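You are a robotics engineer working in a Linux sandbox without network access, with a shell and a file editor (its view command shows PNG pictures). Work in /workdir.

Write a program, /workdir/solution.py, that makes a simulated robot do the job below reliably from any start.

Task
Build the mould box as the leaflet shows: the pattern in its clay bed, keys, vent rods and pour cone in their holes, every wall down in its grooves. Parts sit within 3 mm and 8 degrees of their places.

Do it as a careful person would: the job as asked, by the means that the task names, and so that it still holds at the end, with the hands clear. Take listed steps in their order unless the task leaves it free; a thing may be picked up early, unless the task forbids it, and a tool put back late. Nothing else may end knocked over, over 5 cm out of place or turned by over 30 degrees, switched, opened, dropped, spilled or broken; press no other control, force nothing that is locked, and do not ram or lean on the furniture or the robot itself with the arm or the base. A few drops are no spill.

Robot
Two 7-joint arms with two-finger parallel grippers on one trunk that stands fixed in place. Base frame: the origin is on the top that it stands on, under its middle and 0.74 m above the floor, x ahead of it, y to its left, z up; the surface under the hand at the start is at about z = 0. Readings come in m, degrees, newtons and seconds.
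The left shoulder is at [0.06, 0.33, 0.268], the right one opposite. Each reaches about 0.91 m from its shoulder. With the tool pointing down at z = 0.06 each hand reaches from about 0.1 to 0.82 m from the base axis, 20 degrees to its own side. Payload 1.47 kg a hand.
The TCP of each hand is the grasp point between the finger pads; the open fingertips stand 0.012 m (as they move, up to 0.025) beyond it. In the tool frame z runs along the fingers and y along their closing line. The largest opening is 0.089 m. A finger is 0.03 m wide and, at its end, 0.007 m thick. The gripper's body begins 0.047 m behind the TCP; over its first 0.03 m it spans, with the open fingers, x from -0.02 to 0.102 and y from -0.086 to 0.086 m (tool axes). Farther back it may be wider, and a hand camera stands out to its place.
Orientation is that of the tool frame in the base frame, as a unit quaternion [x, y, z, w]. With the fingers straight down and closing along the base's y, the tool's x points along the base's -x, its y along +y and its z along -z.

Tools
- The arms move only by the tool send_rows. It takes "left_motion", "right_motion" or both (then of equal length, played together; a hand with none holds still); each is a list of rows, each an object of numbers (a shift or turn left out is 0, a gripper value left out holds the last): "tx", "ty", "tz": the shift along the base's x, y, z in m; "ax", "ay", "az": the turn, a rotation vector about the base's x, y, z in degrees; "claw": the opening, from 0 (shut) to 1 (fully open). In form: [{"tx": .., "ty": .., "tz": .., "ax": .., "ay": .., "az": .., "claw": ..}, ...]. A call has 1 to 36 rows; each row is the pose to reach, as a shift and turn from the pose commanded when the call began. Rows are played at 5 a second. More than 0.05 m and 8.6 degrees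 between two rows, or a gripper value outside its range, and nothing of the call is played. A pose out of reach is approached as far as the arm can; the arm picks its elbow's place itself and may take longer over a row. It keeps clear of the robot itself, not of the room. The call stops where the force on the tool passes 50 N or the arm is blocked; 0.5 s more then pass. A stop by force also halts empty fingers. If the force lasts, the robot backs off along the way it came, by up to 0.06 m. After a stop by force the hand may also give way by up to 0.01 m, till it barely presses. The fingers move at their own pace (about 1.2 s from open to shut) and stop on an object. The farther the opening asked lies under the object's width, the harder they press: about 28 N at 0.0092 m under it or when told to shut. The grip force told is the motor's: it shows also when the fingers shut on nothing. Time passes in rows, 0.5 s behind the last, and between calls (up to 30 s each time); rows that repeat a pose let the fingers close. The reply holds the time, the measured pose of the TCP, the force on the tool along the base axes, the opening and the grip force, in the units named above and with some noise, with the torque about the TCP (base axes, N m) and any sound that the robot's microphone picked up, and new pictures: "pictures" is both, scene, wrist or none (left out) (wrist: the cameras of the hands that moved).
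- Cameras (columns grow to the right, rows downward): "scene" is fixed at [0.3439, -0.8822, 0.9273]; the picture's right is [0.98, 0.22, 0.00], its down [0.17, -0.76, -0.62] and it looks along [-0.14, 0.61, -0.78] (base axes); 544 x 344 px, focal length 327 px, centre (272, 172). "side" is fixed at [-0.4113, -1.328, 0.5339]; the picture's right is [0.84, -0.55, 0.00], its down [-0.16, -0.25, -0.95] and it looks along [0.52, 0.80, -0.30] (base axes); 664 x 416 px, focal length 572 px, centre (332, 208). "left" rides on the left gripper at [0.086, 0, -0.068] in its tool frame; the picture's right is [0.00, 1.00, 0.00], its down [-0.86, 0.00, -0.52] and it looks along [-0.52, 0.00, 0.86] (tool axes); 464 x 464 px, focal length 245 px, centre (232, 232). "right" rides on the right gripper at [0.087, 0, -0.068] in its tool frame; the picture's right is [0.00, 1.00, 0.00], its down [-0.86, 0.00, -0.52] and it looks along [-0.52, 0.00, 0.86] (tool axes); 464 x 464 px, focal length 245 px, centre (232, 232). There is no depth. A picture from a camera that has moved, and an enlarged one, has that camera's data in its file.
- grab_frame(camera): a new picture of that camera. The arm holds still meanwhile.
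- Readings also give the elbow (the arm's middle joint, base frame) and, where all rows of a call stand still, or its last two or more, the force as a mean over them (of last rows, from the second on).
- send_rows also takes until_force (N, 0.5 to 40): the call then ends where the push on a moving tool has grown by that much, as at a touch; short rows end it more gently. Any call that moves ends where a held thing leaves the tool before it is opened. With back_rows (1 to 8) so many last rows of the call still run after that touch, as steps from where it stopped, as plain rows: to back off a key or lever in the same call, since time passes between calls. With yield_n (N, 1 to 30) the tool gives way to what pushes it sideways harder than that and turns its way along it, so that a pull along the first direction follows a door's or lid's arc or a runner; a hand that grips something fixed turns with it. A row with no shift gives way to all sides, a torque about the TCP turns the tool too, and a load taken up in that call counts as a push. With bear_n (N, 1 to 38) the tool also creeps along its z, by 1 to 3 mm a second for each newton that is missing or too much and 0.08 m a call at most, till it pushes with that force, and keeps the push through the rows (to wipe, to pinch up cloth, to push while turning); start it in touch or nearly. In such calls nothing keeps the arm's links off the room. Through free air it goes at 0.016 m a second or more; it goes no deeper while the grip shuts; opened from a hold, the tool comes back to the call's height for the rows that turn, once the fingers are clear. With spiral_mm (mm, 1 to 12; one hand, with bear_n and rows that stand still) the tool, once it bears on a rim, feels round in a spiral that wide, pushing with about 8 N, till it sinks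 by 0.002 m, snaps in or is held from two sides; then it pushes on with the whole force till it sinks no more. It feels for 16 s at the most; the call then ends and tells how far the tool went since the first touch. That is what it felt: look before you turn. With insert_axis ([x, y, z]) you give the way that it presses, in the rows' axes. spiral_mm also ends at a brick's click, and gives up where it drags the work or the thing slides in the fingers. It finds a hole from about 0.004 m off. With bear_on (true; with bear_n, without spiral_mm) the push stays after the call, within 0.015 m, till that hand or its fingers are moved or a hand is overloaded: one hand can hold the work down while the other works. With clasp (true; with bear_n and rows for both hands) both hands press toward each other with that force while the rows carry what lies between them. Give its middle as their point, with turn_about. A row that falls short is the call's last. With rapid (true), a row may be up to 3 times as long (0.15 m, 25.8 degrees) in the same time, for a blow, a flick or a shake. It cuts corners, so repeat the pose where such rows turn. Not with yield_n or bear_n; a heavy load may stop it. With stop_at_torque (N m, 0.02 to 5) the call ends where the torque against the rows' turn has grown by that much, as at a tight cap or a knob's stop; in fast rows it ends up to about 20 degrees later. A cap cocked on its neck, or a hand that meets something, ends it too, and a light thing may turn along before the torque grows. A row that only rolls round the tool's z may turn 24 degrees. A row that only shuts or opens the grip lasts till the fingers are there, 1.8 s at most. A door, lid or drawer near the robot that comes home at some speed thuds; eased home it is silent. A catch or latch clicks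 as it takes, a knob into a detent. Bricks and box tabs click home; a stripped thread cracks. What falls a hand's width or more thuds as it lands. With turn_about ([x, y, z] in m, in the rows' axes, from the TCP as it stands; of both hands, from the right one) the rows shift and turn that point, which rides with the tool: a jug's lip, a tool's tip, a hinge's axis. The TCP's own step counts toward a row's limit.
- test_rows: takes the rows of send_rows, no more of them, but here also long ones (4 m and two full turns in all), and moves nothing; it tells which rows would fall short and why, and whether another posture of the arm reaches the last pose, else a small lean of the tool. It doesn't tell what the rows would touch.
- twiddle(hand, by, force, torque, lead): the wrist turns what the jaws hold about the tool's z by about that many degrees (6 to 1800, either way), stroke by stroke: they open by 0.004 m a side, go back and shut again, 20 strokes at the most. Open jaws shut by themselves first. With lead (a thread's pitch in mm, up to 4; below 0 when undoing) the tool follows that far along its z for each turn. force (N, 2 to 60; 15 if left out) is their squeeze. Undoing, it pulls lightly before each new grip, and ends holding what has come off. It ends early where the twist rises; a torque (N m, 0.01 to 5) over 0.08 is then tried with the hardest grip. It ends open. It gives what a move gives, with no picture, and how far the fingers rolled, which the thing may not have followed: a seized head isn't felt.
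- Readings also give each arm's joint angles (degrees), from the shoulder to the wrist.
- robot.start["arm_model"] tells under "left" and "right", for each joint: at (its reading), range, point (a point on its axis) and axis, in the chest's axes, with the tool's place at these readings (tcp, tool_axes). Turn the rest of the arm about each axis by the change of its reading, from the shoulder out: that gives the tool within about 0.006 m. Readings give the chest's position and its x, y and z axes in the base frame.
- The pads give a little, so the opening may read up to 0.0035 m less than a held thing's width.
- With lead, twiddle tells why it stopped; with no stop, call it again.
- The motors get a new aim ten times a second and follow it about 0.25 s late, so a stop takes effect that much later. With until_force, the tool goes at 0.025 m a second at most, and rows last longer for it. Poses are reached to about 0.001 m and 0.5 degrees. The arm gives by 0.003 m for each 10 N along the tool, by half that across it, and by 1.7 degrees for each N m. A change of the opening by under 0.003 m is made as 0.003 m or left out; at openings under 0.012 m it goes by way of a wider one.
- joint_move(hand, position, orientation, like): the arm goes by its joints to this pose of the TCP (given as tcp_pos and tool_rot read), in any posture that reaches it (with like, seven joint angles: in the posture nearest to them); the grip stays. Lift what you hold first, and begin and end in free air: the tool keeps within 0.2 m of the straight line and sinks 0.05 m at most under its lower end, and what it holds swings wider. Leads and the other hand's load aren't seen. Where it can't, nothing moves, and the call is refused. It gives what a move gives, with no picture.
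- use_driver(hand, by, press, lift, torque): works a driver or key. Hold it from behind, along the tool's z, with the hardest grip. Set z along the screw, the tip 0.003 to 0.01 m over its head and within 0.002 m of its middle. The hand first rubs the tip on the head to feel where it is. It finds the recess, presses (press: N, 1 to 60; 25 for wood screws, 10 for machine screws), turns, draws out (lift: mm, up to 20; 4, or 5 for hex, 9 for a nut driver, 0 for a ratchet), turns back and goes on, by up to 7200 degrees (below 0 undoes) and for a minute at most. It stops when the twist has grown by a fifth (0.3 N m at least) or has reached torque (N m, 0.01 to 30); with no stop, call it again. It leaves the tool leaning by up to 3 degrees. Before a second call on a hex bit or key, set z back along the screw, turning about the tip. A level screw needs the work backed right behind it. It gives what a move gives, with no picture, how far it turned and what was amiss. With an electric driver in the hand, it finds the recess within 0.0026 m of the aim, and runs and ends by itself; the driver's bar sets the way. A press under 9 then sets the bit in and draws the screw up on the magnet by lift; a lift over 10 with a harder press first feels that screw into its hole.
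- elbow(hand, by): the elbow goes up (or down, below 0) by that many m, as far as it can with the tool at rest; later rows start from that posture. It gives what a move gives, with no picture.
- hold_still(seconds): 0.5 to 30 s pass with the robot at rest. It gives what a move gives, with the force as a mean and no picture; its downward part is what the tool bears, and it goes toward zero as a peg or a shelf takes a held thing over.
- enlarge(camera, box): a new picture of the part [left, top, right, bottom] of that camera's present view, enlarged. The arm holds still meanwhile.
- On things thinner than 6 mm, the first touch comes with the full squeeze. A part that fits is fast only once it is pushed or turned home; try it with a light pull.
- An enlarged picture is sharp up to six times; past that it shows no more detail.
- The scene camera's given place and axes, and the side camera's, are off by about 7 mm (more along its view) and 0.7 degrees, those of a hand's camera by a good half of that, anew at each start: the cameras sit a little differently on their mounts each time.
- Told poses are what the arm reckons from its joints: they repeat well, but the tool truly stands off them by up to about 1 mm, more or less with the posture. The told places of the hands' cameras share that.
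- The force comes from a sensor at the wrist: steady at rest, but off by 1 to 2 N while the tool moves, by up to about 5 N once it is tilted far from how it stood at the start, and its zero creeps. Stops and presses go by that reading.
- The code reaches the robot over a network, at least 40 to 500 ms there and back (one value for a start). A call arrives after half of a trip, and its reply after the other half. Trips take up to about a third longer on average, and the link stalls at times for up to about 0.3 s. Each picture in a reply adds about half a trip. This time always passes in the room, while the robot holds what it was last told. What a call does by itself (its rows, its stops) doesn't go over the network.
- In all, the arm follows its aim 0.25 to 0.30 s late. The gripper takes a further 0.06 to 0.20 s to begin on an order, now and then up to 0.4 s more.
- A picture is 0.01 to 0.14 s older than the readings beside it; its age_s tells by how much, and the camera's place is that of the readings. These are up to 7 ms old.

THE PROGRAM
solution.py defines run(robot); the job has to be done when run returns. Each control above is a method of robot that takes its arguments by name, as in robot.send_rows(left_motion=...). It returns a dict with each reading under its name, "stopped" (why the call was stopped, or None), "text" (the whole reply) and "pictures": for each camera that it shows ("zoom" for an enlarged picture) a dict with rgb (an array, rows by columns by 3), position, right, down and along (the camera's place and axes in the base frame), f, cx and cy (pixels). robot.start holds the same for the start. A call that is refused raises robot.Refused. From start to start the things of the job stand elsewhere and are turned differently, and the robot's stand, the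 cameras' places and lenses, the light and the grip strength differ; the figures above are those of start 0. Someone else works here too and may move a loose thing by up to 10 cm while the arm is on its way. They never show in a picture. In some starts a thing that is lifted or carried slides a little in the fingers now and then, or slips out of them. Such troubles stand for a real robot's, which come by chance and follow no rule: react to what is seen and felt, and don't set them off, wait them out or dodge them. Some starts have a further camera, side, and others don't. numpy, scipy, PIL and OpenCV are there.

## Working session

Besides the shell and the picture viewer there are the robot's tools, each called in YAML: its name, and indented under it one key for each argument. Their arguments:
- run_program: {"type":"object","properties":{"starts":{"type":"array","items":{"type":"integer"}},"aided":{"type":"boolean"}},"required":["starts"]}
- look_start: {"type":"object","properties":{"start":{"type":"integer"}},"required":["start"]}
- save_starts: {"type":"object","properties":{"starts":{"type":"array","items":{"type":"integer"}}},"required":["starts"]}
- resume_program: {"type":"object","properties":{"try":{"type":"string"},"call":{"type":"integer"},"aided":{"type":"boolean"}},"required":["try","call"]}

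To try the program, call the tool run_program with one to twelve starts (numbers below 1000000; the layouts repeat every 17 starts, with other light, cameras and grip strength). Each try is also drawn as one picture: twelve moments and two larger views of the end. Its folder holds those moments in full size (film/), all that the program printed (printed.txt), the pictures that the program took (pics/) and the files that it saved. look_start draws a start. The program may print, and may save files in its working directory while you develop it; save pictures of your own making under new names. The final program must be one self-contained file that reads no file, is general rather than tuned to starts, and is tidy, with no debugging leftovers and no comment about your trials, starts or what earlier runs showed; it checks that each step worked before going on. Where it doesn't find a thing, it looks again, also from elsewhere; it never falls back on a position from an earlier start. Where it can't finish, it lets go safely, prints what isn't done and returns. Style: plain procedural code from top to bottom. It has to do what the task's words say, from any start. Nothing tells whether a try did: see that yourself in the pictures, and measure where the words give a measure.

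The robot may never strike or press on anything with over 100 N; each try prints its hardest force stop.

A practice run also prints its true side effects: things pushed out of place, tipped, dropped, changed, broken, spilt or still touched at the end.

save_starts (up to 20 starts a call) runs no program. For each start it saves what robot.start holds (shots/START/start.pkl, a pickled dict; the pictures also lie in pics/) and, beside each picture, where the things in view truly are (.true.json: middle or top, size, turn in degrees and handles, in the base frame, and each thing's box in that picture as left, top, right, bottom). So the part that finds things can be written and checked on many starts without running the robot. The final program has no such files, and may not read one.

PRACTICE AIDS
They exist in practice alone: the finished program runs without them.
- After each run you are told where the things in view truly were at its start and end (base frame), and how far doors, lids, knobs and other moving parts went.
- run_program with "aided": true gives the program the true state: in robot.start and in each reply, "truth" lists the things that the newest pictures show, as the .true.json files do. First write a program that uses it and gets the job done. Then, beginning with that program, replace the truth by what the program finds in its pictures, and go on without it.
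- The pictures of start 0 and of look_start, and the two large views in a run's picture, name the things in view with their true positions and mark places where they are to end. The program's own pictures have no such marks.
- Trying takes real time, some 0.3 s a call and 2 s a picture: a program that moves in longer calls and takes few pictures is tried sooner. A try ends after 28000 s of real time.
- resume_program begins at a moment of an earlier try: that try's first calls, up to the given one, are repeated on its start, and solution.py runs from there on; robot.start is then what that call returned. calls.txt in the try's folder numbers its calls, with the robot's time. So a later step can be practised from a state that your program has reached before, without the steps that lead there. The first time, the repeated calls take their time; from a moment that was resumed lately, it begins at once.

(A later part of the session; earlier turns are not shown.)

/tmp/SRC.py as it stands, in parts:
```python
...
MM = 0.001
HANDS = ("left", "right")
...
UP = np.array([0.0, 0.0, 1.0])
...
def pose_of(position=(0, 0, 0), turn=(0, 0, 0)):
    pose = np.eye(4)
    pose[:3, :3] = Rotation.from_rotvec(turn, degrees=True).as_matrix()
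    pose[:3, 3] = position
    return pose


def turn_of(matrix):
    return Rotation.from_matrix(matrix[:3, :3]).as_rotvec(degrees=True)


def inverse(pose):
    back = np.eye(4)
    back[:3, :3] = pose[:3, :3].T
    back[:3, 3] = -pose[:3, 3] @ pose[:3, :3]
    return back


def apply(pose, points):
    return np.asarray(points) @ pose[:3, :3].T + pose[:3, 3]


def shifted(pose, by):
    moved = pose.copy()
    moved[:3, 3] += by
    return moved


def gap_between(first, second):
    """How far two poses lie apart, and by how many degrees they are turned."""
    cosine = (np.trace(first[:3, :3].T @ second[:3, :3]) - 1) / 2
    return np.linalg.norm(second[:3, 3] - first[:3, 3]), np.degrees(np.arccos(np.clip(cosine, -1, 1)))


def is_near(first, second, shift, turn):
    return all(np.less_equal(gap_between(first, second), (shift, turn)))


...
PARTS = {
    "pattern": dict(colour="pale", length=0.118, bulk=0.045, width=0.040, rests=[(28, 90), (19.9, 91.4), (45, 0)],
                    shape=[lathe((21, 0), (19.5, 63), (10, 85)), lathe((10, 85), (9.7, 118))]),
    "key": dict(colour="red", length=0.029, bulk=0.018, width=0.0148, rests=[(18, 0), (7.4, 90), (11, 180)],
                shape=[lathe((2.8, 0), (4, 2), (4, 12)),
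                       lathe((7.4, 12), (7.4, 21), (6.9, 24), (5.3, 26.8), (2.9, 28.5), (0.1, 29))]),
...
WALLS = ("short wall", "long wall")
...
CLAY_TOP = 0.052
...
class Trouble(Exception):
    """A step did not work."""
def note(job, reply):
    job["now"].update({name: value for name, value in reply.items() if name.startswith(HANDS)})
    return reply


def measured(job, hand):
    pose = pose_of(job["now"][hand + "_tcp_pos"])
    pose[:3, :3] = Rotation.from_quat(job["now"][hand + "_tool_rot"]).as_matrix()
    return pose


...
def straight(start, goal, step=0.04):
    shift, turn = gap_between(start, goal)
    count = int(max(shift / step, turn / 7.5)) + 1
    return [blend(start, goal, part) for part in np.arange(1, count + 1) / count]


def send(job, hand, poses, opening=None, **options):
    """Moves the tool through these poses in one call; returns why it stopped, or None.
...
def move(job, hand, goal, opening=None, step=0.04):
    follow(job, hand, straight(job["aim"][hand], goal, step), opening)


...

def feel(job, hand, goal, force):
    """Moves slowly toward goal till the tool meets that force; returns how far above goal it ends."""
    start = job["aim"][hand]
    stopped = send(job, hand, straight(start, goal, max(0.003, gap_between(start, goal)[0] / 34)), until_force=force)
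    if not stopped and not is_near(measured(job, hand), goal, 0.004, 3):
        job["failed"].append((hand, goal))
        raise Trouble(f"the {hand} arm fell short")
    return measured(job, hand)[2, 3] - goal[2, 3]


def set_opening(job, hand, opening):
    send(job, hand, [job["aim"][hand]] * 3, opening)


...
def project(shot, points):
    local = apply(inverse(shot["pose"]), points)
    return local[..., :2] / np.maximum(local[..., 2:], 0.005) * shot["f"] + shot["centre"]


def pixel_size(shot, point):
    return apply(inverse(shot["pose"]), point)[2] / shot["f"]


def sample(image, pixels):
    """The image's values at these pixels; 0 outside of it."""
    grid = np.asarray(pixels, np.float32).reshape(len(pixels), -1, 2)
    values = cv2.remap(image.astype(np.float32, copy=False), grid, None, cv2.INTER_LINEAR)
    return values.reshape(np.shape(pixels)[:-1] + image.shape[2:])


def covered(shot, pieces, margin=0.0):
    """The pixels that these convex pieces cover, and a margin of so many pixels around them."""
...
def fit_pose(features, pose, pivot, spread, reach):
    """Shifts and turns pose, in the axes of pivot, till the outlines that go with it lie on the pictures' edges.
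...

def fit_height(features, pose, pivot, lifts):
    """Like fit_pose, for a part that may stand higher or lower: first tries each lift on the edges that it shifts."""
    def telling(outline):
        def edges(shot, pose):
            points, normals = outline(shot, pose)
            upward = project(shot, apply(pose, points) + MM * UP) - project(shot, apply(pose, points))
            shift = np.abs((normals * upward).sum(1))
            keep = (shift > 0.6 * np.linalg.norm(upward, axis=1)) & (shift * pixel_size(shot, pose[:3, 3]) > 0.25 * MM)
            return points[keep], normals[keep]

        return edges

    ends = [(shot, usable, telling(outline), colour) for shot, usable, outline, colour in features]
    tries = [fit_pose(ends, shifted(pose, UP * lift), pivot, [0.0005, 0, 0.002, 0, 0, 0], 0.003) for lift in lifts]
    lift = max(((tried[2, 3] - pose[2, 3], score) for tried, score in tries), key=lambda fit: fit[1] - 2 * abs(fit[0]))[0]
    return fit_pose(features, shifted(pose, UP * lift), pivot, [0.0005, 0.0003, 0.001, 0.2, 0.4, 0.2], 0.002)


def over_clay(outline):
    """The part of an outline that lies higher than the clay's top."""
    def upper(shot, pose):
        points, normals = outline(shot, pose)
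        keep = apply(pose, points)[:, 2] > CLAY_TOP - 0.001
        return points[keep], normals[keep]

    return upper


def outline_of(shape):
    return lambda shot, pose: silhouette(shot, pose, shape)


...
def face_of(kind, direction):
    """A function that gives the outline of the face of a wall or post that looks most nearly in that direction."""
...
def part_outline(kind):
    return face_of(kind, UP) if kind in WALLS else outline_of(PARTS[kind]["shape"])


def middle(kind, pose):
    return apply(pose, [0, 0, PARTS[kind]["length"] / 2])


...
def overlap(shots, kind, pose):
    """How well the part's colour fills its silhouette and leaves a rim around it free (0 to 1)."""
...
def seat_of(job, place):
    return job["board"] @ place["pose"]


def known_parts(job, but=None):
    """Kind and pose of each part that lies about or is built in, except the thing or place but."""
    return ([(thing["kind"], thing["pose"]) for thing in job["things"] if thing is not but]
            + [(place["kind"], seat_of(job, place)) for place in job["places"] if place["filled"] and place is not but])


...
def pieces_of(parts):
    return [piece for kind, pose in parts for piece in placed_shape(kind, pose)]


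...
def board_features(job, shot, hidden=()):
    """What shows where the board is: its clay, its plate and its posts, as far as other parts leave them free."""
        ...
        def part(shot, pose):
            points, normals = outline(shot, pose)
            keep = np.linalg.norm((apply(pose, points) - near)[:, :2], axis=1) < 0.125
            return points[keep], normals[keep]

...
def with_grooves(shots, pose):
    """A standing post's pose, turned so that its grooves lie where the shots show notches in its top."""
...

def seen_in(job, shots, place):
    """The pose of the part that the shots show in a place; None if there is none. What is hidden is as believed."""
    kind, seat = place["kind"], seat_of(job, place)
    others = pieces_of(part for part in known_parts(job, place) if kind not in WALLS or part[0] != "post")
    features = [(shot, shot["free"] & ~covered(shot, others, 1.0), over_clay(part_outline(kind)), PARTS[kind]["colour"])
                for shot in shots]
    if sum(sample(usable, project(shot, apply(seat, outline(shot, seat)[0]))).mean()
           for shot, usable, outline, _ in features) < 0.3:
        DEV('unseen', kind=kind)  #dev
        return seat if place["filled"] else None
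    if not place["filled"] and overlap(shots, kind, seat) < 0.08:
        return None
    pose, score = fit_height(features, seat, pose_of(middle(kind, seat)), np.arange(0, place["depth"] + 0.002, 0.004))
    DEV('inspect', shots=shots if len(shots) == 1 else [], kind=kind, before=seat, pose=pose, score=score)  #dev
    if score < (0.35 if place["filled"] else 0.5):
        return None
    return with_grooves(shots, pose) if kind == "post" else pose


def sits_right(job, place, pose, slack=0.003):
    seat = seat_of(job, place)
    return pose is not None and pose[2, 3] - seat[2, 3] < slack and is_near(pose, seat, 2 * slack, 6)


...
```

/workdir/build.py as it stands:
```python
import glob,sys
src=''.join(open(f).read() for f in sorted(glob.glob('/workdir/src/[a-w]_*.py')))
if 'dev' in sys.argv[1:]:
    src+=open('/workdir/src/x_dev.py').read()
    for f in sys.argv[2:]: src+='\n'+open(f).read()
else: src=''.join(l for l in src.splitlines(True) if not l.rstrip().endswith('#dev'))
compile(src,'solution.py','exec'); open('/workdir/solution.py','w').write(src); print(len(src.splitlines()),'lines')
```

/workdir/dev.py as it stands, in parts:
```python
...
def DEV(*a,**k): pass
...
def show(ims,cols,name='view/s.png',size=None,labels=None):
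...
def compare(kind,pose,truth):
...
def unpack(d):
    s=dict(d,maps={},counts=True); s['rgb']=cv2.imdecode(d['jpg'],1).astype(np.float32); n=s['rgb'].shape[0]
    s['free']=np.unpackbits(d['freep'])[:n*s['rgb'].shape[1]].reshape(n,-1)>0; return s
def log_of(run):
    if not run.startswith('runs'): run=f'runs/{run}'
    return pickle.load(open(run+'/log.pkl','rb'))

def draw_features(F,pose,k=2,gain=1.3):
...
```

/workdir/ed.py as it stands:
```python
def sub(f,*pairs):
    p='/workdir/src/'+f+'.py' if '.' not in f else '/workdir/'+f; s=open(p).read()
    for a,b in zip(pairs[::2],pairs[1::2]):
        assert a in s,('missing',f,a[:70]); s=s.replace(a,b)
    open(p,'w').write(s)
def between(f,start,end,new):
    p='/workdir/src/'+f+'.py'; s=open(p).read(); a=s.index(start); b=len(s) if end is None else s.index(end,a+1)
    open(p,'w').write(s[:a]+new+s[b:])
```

```bash
cd /workdir && cat > t13.py <<'E'
from dev import *
np.set_printoptions(linewidth=200,suppress=True,precision=3)
ims=[]
for run,n in (('015_start41',361),('015_start35',403)):
    L=log_of(run)
    l=[l for l in L if l['tag']=='board' and l['n']==n][0]
    s=unpack(l['shots'][0]); job=dict(l['state'])
    ims.append(draw_features(board_features(job,s,l['hidden']),l['pose'],k=1.5))
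    h=[l for l in L if l['tag']=='held' and l['n']==n][0]; s=unpack(h['shots'][0]); k=h['kind']
    ims.append(draw_features([(s,s['free']|True,o,'white') for o in (outline_of(PARTS[k]['shape']),face_of(k,UP))],h['pose'],k=1.5))
    for l in L:
        if l['tag'] in('held','put','spiral') and 'wall' in l['kind'] and l['n']<n+6:
            hd=l['hand'] if 'hand' in l else l['shots'][0]['hand']; print(run,l['n'],l['tag'],l['now'][hd+'_ft_force'],l['now'][hd+'_moment'])
show(ims,2)
E
python3 t13.py
```

```text
015_start41 297 held [0.2, 0.1, -0.5] [0.01, 0.03, 0.02]
015_start41 299 put [0.1, -0.3, 0.3] [0.05, -0.01, 0.05]
015_start41 314 held [0.3, -0.2, -0.3] [0.06, 0.06, 0.04]
015_start41 316 put [-0.2, -0.3, 0.6] [0.03, -0.01, 0.04]
015_start41 340 held [0.0, -0.1, -0.5] [0.03, 0.01, 0.05]
015_start41 342 put [-0.5, -0.2, 0.4] [0.09, -0.01, 0.06]
015_start41 361 held [0.2, -0.2, -0.8] [0.0, 0.02, 0.01]
015_start41 363 put [0.1, 0.2, -0.4] [-0.04, -0.01, 0.03]
015_start41 364 spiral [0.5, -3.1, 7.4] [-0.11, -0.13, 0.29]
015_start35 365 held [-0.1, -0.2, -0.8] [0.02, -0.02, 0.04]
015_start35 367 put [-0.3, 0.3, 0.6] [0.02, -0.08, 0.04]
015_start35 382 held [-0.1, -0.1, -0.4] [0.0, -0.04, 0.02]
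015_start35 384 put [-0.3, 0.1, 0.5] [0.02, -0.03, 0.03]
015_start35 403 held [0.1, 0.0, -1.2] [-0.02, 0.01, 0.02]
015_start35 405 put [0.1, -0.1, -1.0] [0.0, 0.01, 0.02]
015_start35 406 spiral [-0.1, 1.0, 0.2] [-0.09, -0.02, 0.01]
```

View /workdir/view/s.png

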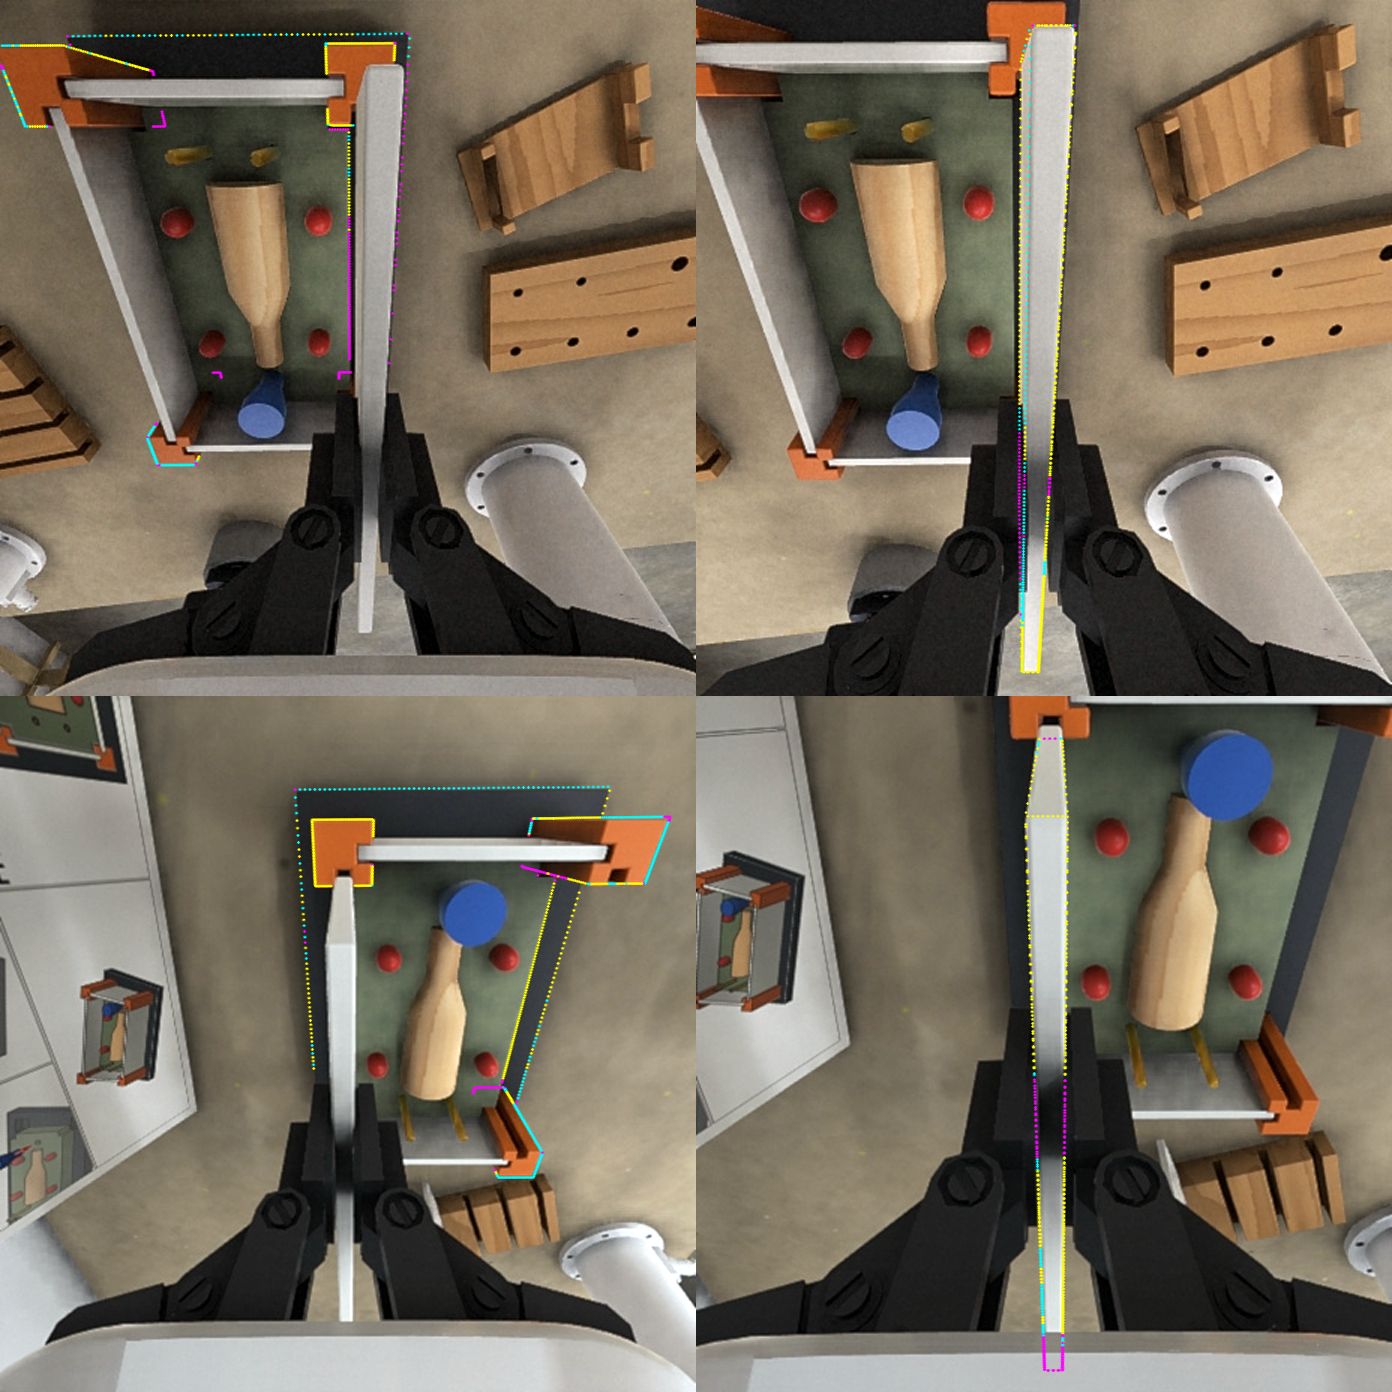

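```bash
cd /workdir && sed -n '360,365p' runs/015_start41/calls.txt | cut -c1-200; sed -n '80,84p' runs/015_start38/calls.txt | cut -c1-200; cat > e1.py <<'E'
def run(robot):
    job=dict(robot=robot,now={},failed=[]); note(job,robot.start); job['aim']={h:measured(job,h) for h in HANDS}
    hand='right'; top=job['aim'][hand]
    def fm():
        r=note(job,robot.hold_still(seconds=0.5)); R=top[:3,:3]
        return np.round(np.array(r[hand+'_ft_force'])@R,1).tolist(),np.round(np.array(r[hand+'_moment'])@R,2).tolist()
    print(fm(),fm())
    for ax,la,yaw in [(0,0,0),(1,0,0),(-1,0,0),(0,1,0),(0,-1,0),(0,0,.6),(0,0,-.6),(0,2,0),(0,-2,0),(2,0,0),(-2,0,0),(0,0,0)]:
        p=top@pose_of((ax*MM,la*MM,0),(0,0,yaw))
        move(job,hand,p)
        st=send(job,hand,straight(p,shifted(p,-0.010*UP),0.001),until_force=2)
        R=top[:3,:3]
        print(ax,la,yaw,'stop' if st else 'free',np.round((measured(job,hand)[:3,3]-p[:3,3])@R/MM,1).tolist(),np.round(np.array(job['now'][hand+'_moment'])@R,2).tolist(),fm())
        move(job,hand,shifted(job['aim'][hand],UP*(p[2,3]-job['aim'][hand][2,3])))
E
python3 build.py dev e1.py
```

```text
360 525.0 s grab_frame
361 525.2 s enlarge
362 526.5 s send_rows
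363 530.6 s send_rows
364 548.0 s send_rows
365 549.6 s send_rows
80 133.1 s enlarge
81 134.2 s send_rows
82 136.2 s send_rows
83 150.3 s send_rows
84 152.0 s send_rows
1731 lines
```

resume_program:
  try: "015_start41"
  call: 362

```text
start 41: the program ran to its end; ended at 596 s after 50 calls; force stops 0; side effects: mb wall2 is still touched; picture: runs/016_start41/film.png
truly, at the start (base frame, m): moulding board middle [0.351, -0.134, 0.026], turned 169.0 degrees; small bottle pattern middle [0.382, -0.33, 0.028], turned -158.0 degrees; mould key middle [0.145, -0.194, 0.015], turned -45.0 degrees; mould key middle [0.432, -0.427, 0.015], turned -106.0 degrees; mould key middle [0.478, -0.327, 0.015], turned -109.0 degrees; mould key middle [0.176, -0.268, 0.015], turned -140.0 degrees; vent rod middle [0.296, -0.31, 0.036], turned -90.0 degrees; vent rod middle [0.296, -0.355, 0.036], turned -90.0 degrees; pour cone middle [0.24, -0.523, 0.029], turned 30.0 degrees; corner post middle [0.526, 0.304, 0.044], turned 149.0 degrees; corner post middle [0.102, 0.068, 0.044], turned -75.0 degrees; corner post middle [0.398, 0.023, 0.044], turned -138.0 degrees; corner post middle [0.466, 0.125, 0.044], turned 35.0 degrees; short box wall middle [0.212, 0.147, 0.042], turned -89.0 degrees; short box wall middle [0.25, 0.148, 0.042], turned -89.0 degrees; long box wall middle [0.288, 0.149, 0.042], turned -89.0 degrees
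truly, at the end (base frame, m): moulding board middle [0.351, -0.134, 0.026], turned 169.0 degrees; small bottle pattern middle [0.352, -0.134, 0.051], turned 80.0 degrees; mould key middle [0.305, -0.163, 0.055], turned -70.0 degrees; mould key middle [0.398, -0.103, 0.055], turned -12.0 degrees; mould key middle [0.319, -0.091, 0.055], turned 0.0 degrees; mould key middle [0.383, -0.182, 0.055], turned -91.0 degrees; vent rod middle [0.421, -0.166, 0.068], turned -41.0 degrees; vent rod middle [0.428, -0.131, 0.068], turned 19.0 degrees; pour cone middle [0.278, -0.121, 0.069], turned 124.0 degrees; corner post middle [0.241, -0.177, 0.054], turned -11.0 degrees; corner post middle [0.264, -0.055, 0.054], turned -101.0 degrees; corner post middle [0.461, -0.092, 0.054], turned 169.0 degrees; corner post middle [0.437, -0.213, 0.054], turned 80.0 degrees; short box wall middle [0.253, -0.116, 0.06], turned -101.0 degrees; short box wall middle [0.449, -0.153, 0.06], turned -101.0 degrees; long box wall middle [0.339, -0.196, 0.14], turned 169.0 degrees
([0.0, 0.1, 0.7], [-0.01, 0.03, -0.02]) ([0.2, 0.1, 0.5], [-0.01, 0.0, -0.02])
0 0 0 stop [0.4, -0.4, 6.5] [-0.04, -0.04, -0.03] ([-0.1, 0.1, -0.6], [-0.02, -0.08, -0.03])
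1 0 0 free [-0.1, 0.1, 9.7] [-0.06, 0.03, -0.02] ([-0.1, 0.0, 0.2], [-0.04, 0.03, -0.02])
-1 0 0 free [0.2, -0.3, 9.6] [-0.01, 0.02, -0.03] ([0.0, -0.0, 0.9], [-0.01, 0.03, -0.02])
0 1 0 free [-0.0, -0.3, 10.1] [0.01, -0.0, -0.02] ([-0.1, 0.1, 0.7], [0.02, 0.03, -0.02])
0 -1 0 stop [0.4, -0.4, 6.5] [-0.0, -0.06, -0.03] ([-0.2, 0.0, -0.3], [-0.03, -0.04, -0.02])
0 0 0.6 free [-0.1, 0.3, 10.2] [0.01, 0.05, -0.03] ([0.0, 0.1, 0.7], [-0.01, 0.01, -0.02])
0 0 -0.6 free [0.2, 0.0, 9.4] [0.02, 0.06, -0.02] ([-0.3, 0.3, 0.6], [0.02, 0.04, -0.02])
0 2 0 free [0.1, -0.1, 9.7] [0.01, 0.05, -0.02] ([-0.1, 0.0, 0.5], [0.03, 0.04, -0.02])
0 -2 0 stop [0.8, -0.6, 6.9] [0.01, -0.02, -0.02] ([-0.1, -0.1, -1.3], [-0.01, -0.12, -0.0])
2 0 0 free [-0.4, 0.2, 9.8] [-0.04, 0.03, -0.02] ([-0.1, 0.1, 0.5], [0.0, 0.02, -0.02])
-2 0 0 free [-0.4, 0.0, 9.6] [0.02, 0.04, -0.02] ([0.2, -0.1, 0.5], [-0.02, 0.01, -0.02])
0 0 0 free [0.4, -0.0, 10.1] [-0.0, 0.04, -0.03] ([-0.3, -0.3, 0.5], [-0.05, 0.05, -0.03])
```

```bash
cd /workdir && for s in 34 36 44 45; do echo "== $s"; grep -E -B1 "proud|doubt|unseen" runs/015_start$s/dev.txt | cut -c1-150; done; echo; grep -B7 -A1 "fell short" runs/015_start44/dev.txt | cut -c1-210; tail -4 runs/015_start42/dev.txt | cut -c1-200; grep -B8 "trouble" runs/015_start34/dev.txt | head -12| cut -c1-170;  grep -B5 "missed" runs/015_start38/dev.txt | cut -c1-170; grep -E "RELAY" runs/015_start{36,37,44}/dev.txt | cut -c1-190; grep -E "odd|study" runs/015_start{34,36,40}/dev.txt | cut -c1-190
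```

```text
== 34
[369 t573] inspect long wall [0.6, 0.3, 35.4] [-0.1, 0.5, -0.2] q 0.67 true-est [0.5, -0.6, -35.4] tilt 0
[378 t588] doubt {'filled': True}
--
[388 t599] board [-0.2, -0.3, 0.0] [0.0, 0.0, 0.1] q 0.69
[388 t599] unseen {'kind': 'rod'}
[388 t599] unseen {'kind': 'rod'}
== 36
[347 t564] inspect rod [0.4, -0.2, 11.8] [0.1, 0.1, -0.0] q 0.59 true-est [0.3, -0.4, -11.8] tilt 0
[347 t564] proud {'kind': 'rod'}
== 44
[647 t1082] inspect rod [-0.2, 0.0, 12.4] [-0.0, 0.1, 0.0] q 0.64 true-est [-0.2, 1.8, -12.4] tilt 0
[647 t1082] proud {'kind': 'rod'}
[647 t1082] inspect rod [0.1, 0.1, 12.2] [0.0, 0.1, -0.0] q 0.63 true-est [0.6, 1.5, -12.2] tilt 0
[647 t1082] proud {'kind': 'rod'}
== 45
[306 t445] inspect rod [0.2, -0.2, 12.3] [0.0, -0.1, -0.0] q 0.64 true-est [0.4, 0.6, -12.3] tilt 0
[306 t445] proud {'kind': 'rod'}
[306 t445] inspect rod [0.2, 0.2, 12.2] [-0.0, 0.3, -0.0] q 0.64 true-est [-0.5, 1.1, -12.2] tilt 0
[306 t445] proud {'kind': 'rod'}
--
[420 t601] inspect rod [-0.3, 0.5, 11.9] [-0.1, 0.1, -0.0] q 0.66 true-est [0.2, 0.5, -11.9] tilt 0
[420 t601] proud {'kind': 'rod'}
--
[590 t862] inspect rod [-0.5, 0.2, 12.3] [0.0, 0.1, -0.0] q 0.81 true-est [-0.1, 0.8, -12.3] tilt 0
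[590 t862] proud {'kind': 'rod'}

[445 t711] test {'hand': 'right', 'end': [0.7154, 45.1866, 0.0699, 142.2946, -0.0], 'rows': 20, 'why': '(row 6: the arm is stretched; short by 0.003 m and 8.0 degrees; anothe'}
[446 t711] test {'hand': 'right', 'end': [0.7144, 45.0811, 0.0696, -127.5999, -20.0], 'rows': 33, 'why': '(row 12: the arm is stretched; short by 0.001 m and 4.0 degrees; anoth'}
[450 t724] test {'hand': 'left', 'end': [0.6959, -69.7286, 0.0803, -108.0535, -0.0], 'rows': 36, 'why': '(row 31: the arm is stretched; short by 0.028 m and 8.0 degrees; anoth'}
[452 t724] plan post left cost 5.6 [0.53, -16.83, 0.08, 114.31, 0.0] -> [0.7, -69.73, 0.09, -18.05, -0.0]  play 12 cpu 65
[454 t731] check [-0.7, 0.6, 0.0] [0.0, 0.0, -1.0] q 0.91 true-est [0.5, 1.0, 0.0] tilt 0
[454 t731] notches {'values': [1.68, 0.86, 0.04, 0.03]}
[458 t739] gripped 0.026 27.9 [0.4, -0.2, 0.4] [-0.1, 0.1, 0.3]
[460 t745] trouble {'text': 'post: the left arm fell short'}
[463 t749] held [-0.4, -0.1, -0.3] [0.1, -0.1, 0.0] q 0.70 true-est [-0.8, 1.4, -0.5] tilt 0
[260 t444] again {}
[263 t446] held [0.4, -0.1, 3.2] [0.0, 0.1, 0.0] q 0.45 true-est [0.1, 0.2, -8.8] tilt 101
[263 t446] board [0.2, 0.0, 0.0] [0.0, 0.0, -0.1] q 0.98
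[265 t449] trouble {'text': 'pattern: the left arm fell short'}
[388 t599] board [-0.2, -0.3, 0.0] [0.0, 0.0, 0.1] q 0.69
[388 t599] unseen {'kind': 'rod'}
[388 t599] unseen {'kind': 'rod'}
[388 t599] notches {'values': [1.23, 1.35, 0.02, 0.04]}
[388 t599] notches {'values': [0.96, 0.79, 0.04, 0.06]}
[388 t599] inspect post [0.5, 0.2, -1.9] [-0.0, 0.2, -0.0] q 0.29 true-est [-0.1, 0.1, 1.5] tilt 0
[388 t599] notches {'values': [1.39, 1.39, 0.02, 0.02]}
[388 t599] final {}
[388 t599] trouble {'text': 'check: a post does not sit right'}
--
[454 t692] board [-0.2, -0.2, 0.0] [0.0, 0.0, 0.2] q 0.76
[454 t692] notches {'values': [1.34, 1.18, 0.03, 0.03]}
[209 t346] put key short 0.1 [-0.3, 0.0, 0.4] [0.1, 0.1, -0.0] [-0.4, -0.3, 0.5] 
[212 t349] inspect key [-0.3, 0.0, -0.7] [-0.0, 0.0, -0.0] q 1.00 true-est [1.0, 0.1, 1.2] tilt 0
[214 t349] plan key right cost 4.5 [0.34, -15.75, 0.04, 15.75, 20.0] -> [0.41, 35.86, 0.08, -50.72, 20.0]  play 12 cpu 49
[216 t353] check [-0.1, 0.5, 0.0] [0.0, 0.0, 0.0] q 0.98 true-est [0.8, -0.2, 0.5] tilt 0
[220 t359] gripped 0.0 22.7 [-0.1, 0.2, -0.3] [-0.2, -0.0, -0.2]
[221 t361] trouble {'text': 'key: the fingers missed the key'}
runs/015_start36/dev.txt:[174 t277] plan key right cost 17.9 [0.42, -47.24, 0.03, 3.47, 0.0] -> [0.6, 48.46, 0.03, -76.16, -0.0] RELAY play 12 cpu 36
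runs/015_start36/dev.txt:[215 t342] plan key left cost 14.8 [0.46, -27.73, 0.03, -0.34, -35.0] -> [0.24, 3.11, 0.03, -93.11, 55.0] RELAY play 12 cpu 44
runs/015_start36/dev.txt:[463 t756] plan post left cost 1.4 [0.37, -13.43, 0.08, 18.62, 0.0] -> [0.47, -32.01, 0.08, 2.01, -0.0] RELAY play 12 cpu 63
runs/015_start37/dev.txt:[166 t219] plan key right cost 12.5 [0.11, -52.82, 0.03, 127.82, 45.0] -> [0.55, 45.13, 0.03, 14.87, 45.0] RELAY play 12 cpu 32
runs/015_start44/dev.txt:[257 t417] plan key right cost 22.3 [0.45, -34.77, 0.03, -33.35, -0.0] -> [0.46, 63.87, 0.03, -89.87, 0.0] RELAY play 12 cpu 57
runs/015_start44/dev.txt:[288 t487] plan key right cost 18.3 [0.46, 65.05, 0.03, 89.03, -35.0] -> [0.58, 63.36, 0.03, -33.36, 55.0] RELAY play 12 cpu 60
runs/015_start34/dev.txt:   odd key [0.039, -0.418, 0.028] axis [-0.79, -0.61, 0.0] true-est [-18.9, -15.0, -13.4] tilt 0
runs/015_start34/dev.txt:[98 t162] study key ['key [0.021, -0.433, 0.015] axis [0.0, 0.0, 1.0] true-est [-0.8, 0.3, 0.5] tilt 0']
runs/015_start34/dev.txt:   odd post [0.161, -0.198, 0.053] axis [0.0, 0.0, 1.0] true-est [0.2, -0.2, 0.9] tilt 0
runs/015_start34/dev.txt:[467 t726] study post ['post [0.16, -0.199, 0.044] axis [0.0, 0.0, 1.0] true-est [0.7, 1.4, 10.0] tilt 0']
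runs/015_start34/dev.txt:   odd post [0.161, -0.197, 0.054] axis [0.0, 0.0, 1.0] true-est [0.0, -0.9, 0.4] tilt 0
runs/015_start34/dev.txt:[546 t851] study post ['post [0.161, -0.2, 0.044] axis [0.0, 0.0, 1.0] true-est [0.5, 1.6, 10.0] tilt 0']
runs/015_start36/dev.txt:[151 t263] study key ['key [0.343, -0.637, 0.007] axis [0.72, -0.69, 0.0] true-est [0.7, 0.0, 0.6] tilt 90']
runs/015_start36/dev.txt:[163 t277] study key ['key [0.343, -0.637, 0.007] axis [0.72, -0.69, 0.0] true-est [0.7, -0.3, 0.6] tilt 90']
runs/015_start36/dev.txt:[203 t342] study key ['key [0.457, 0.122, 0.007] axis [0.88, -0.47, -0.0] true-est [0.3, -0.5, -0.4] tilt 90']
runs/015_start36/dev.txt:   odd rod [0.155, -0.12, 0.08] axis [0.0, 0.0, 1.0] true-est [0.4, -0.4, -11.8] tilt 0
runs/015_start40/dev.txt:   odd key [0.106, -0.434, 0.007] axis [0.47, 0.88, 0.0] true-est [10.8, 17.8, 7.6] tilt 0
runs/015_start40/dev.txt:[96 t149] study key ['key [0.117, -0.416, 0.015] axis [0.0, 0.0, 1.0] true-est [-0.0, 0.1, 0.5] tilt 0']
```

```bash
cd /workdir
cat > p3.py <<'E'
from ed import *
between('c_motion','def feel','def set_opening','''def feel(job, hand, goal, force, step=0.003):
    """Moves slowly toward goal till the tool meets that force; returns whether it did."""
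    start = job["aim"][hand]
    stopped = send(job, hand, straight(start, goal, max(step, gap_between(start, goal)[0] / 34)), until_force=force)
    if not stopped and not is_near(measured(job, hand), goal, 0.004, 3):
        job["failed"].append((hand, goal))
        raise Trouble(f"the {hand} arm fell short")
    return bool(stopped)


def height_over(job, hand, pose):
    return measured(job, hand)[2, 3] - pose[2, 3]


''')
between('e_fit','def fit_height','def over_clay','''def fit_height(features, pose, pivot, lifts, swings=(0,), margin=0.05):
    """Like fit_pose, for a part that may stand higher or lower, or have swung about the pivot's y.

    Each lift and swing is first tried on the edges that it shifts. It has to beat the pose as given by the margin.
    """
    def telling(outline):
        def edges(shot, pose):
            points, normals = outline(shot, pose)
            upward = project(shot, apply(pose, points) + MM * UP) - project(shot, apply(pose, points))
            shift = np.abs((normals * upward).sum(1))
            keep = (shift > 0.6 * np.linalg.norm(upward, axis=1)) & (shift * pixel_size(shot, pose[:3, 3]) > 0.25 * MM)
            return points[keep], normals[keep]

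        return edges

    def worth(fit):
        shift, turn = gap_between(pose @ inverse(pose) @ pivot, fit[0] @ inverse(pose) @ pivot)
        return fit[1] - margin * (shift > 0.003 or turn > 1.5) - 2 * shift - turn / 300

    ends = [(shot, usable, telling(outline), colour) for shot, usable, outline, colour in features]
    loose = len(swings) > 1
    tries = [fit_pose(ends, shifted(pivot @ pose_of(turn=(0, swing, 0)) @ inverse(pivot) @ pose, UP * lift), pivot,
                      [0.0005, 0, 0.002, 0, 1.5 * loose, 0], 0.003) for lift, swing in itertools.product(lifts, swings)]
    if loose:
        tries = [fit_pose(features, tried, pivot, [0.0005, 0.0003, 0.001, 0.2, 1, 0.2], 0.002)
                 for tried, _ in sorted(tries, key=worth)[-4:] + [(pose, 0)]]
        return max(tries, key=worth)
    lift = max(tries, key=worth)[0][2, 3] - pose[2, 3]
    return fit_pose(features, shifted(pose, UP * lift), pivot, [0.0005, 0.0003, 0.001, 0.2, 0.4, 0.2], 0.002)


''')
between('e_fit','def over_clay','def outline_of','''def higher_than(height, outline):
    """The part of an outline that lies above that height."""
    def upper(shot, pose):
        points, normals = outline(shot, pose)
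        keep = apply(pose, points)[:, 2] > height
        return points[keep], normals[keep]

    return upper


''')
between('h_job','def seen_in','def sits_right','''def seen_in(job, shots, place):
    """The pose of the part that the shots show in a place; None if there is none. What is unclear is as believed."""
    kind, seat, believed = place["kind"], seat_of(job, place), place["filled"]
    others = pieces_of(part for part in known_parts(job, place) if kind not in WALLS or part[0] != "post")
    shots = [dict(shot, free=shot["free"] & ~covered(shot, others, 1.0)) for shot in shots]
    outline = higher_than(CLAY_TOP + (-0.001 if kind == "pattern" else 0.004), part_outline(kind))
    if sum(sample(shot["free"], project(shot, apply(seat, outline(shot, seat)[0]))).mean() for shot in shots) < 0.3:
        DEV('unseen', kind=kind)  #dev
        return seat if believed else None
    coloured = overlap(shots, kind, shifted(seat, UP * 0.5 * place["depth"] * (kind == "post")))
    if not believed and coloured < 0.08:
        return None
    features = [(shot, shot["free"], outline, PARTS[kind]["colour"]) for shot in shots]
    lifts = np.arange(0, place["depth"] + 0.002, 0.004)
    pose, score = fit_height(features, seat, pose_of(middle(kind, seat)), lifts, margin=0.3 if believed else 0.1)
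    DEV('inspect', shots=shots if len(shots) == 1 else [], kind=kind, before=seat, pose=pose, score=score, coloured=coloured)  #dev
    if score < 0.5:
        return seat if believed and (score > 0.35 or coloured > 0.3) else None
    return with_grooves(shots, pose) if kind == "post" else pose


''')
E
python3 p3.py; cat > t11.py <<'E'
from dev import *
import dev
from multiprocessing import Pool
np.set_printoptions(linewidth=200,suppress=True,precision=1)
def one(run):
    L=log_of(run); out=[run]
    for l in L:
        if l['tag']=='held' and (l['kind'] in WALLS or l['kind']=='pattern'):
            close=unpack(l['shots'][0]); kind=l['kind']; tool=close['tool']
            outlines = [outline_of(PARTS[kind]["shape"])] + [face_of(kind, UP)] * (kind in WALLS) 
            features = [(close, close["free"] | True, outline, PARTS[kind]["colour"]) for outline in outlines]
            t=time.time()
            pose,score=fit_height(features,l['before'],l['pivot'],-np.arange(0,0.03,0.005),(-8,-4,0,4,8))
            m=inverse(l['pivot'])@pose@inverse(l['before'])@l['pivot']
            c=compare(kind,pose,l['truth']); c0=compare(kind,l['pose'],l['truth'])
            out.append(f"{l['n']} {kind[:3]} {(m[:3,3]*1000).round(1).tolist()} {turn_of(m)[1]:.1f} q{score:.2f}/{l['score']:.2f} e{np.abs(c[0]).max():.1f}/{np.abs(c0[0]).max():.1f} {time.time()-t:.0f}s;")
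    return ' '.join(out)
if __name__=='__main__':
    cv2.setNumThreads(1)
    for o in Pool(2).map(one,[f'015_start{s}' for s in (35,38,40,41,42,43)]): print(o)
E
python3 t11.py
```

```text
015_start35 79 pat [0.4, -0.1, 0.1] -0.2 q0.65/0.64 e1.0/1.0 1s; 365 sho [-0.3, 0.1, -0.6] -0.6 q0.88/0.88 e0.5/0.6 1s; 382 sho [-0.1, 0.1, -1.4] 0.2 q0.82/0.83 e1.4/1.3 1s; 403 lon [-0.1, -0.1, -2.6] -3.3 q0.85/0.73 e1.9/4.2 1s; 409 lon [0.2, -0.4, -20.2] -8.7 q0.62/0.43 e13.1/12.4 1s; 415 lon [0.7, -0.5, -25.8] -9.5 q0.55/0.43 e17.4/8.5 1s; 421 lon [0.1, -0.2, -14.5] -8.9 q0.51/0.33 e20.6/36.3 1s; 502 lon [0.1, -0.1, 0.1] -0.7 q0.78/0.79 e1.1/1.3 0s; 519 lon [-0.0, -0.1, 0.5] -0.6 q0.84/0.84 e123.6/123.6 0s;
015_start38 80 pat [-0.0, -0.0, -0.7] 0.0 q0.67/0.66 e0.2/0.2 1s; 172 pat [-0.7, 0.0, -0.2] -10.1 q0.66/0.29 e0.6/2.4 1s; 299 pat [-0.1, -0.2, 1.0] -10.6 q0.64/0.26 e0.7/1.4 1s;
015_start40 79 pat [-0.6, -0.1, -0.7] -1.4 q0.57/0.54 e1.6/0.5 1s; 309 sho [-0.4, 0.1, -0.3] -0.5 q0.92/0.93 e1.0/1.0 1s; 328 sho [-1.0, 0.0, -0.1] -0.2 q0.86/0.83 e0.4/0.7 1s; 345 lon [0.0, -0.0, -0.2] -0.2 q0.86/0.85 e0.5/0.4 1s; 362 lon [-0.4, -0.1, 0.3] -0.6 q0.84/0.84 e123.0/123.0 1s;
015_start41 80 pat [0.1, 0.1, -0.2] 0.0 q0.65/0.66 e1.2/1.2 1s; 297 sho [-0.4, -0.1, -0.2] -0.2 q0.79/0.78 e0.4/0.3 1s; 314 sho [-0.3, -0.1, 0.0] -0.4 q0.76/0.76 e0.9/0.9 0s; 340 lon [-0.5, -0.1, 0.6] -0.7 q0.94/0.94 e223.7/223.7 0s; 361 lon [0.3, 0.2, 0.4] -0.4 q0.71/0.71 e0.6/0.9 1s; 367 lon [-0.0, 0.2, -0.3] 0.2 q0.29/0.29 e5.6/5.6 0s; 373 lon [-0.0, -0.1, -0.1] 0.2 q0.30/0.31 e5.1/5.2 0s; 379 lon [-0.0, 0.1, 1.3] 1.4 q0.30/0.29 e4.5/5.7 0s; 462 lon [-0.6, -0.2, -0.1] 0.0 q0.96/0.96 e0.6/0.6 0s;
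015_start42 154 pat [2.8, -0.1, -1.0] -1.8 q0.68/0.46 e1.0/3.4 1s; 257 pat [-0.2, -0.4, -1.9] 8.3 q0.70/0.58 e1.0/7.9 1s; 263 pat [-0.9, -0.3, -3.7] 10.4 q0.83/0.45 e0.9/8.8 1s;
015_start43 79 pat [-0.1, -0.3, -0.0] -0.3 q0.67/0.67 e0.8/0.8 1s; 294 sho [-0.6, 0.2, -0.5] -0.4 q0.85/0.84 e0.9/0.8 1s; 311 sho [-1.0, 0.1, -1.1] 0.2 q0.83/0.82 e2.1/1.5 1s; 337 lon [0.1, -0.1, 0.0] -0.5 q0.79/0.79 e0.2/0.3 0s; 354 lon [-0.1, -0.0, -0.0] -0.6 q0.85/0.85 e124.8/124.8 0s;
```

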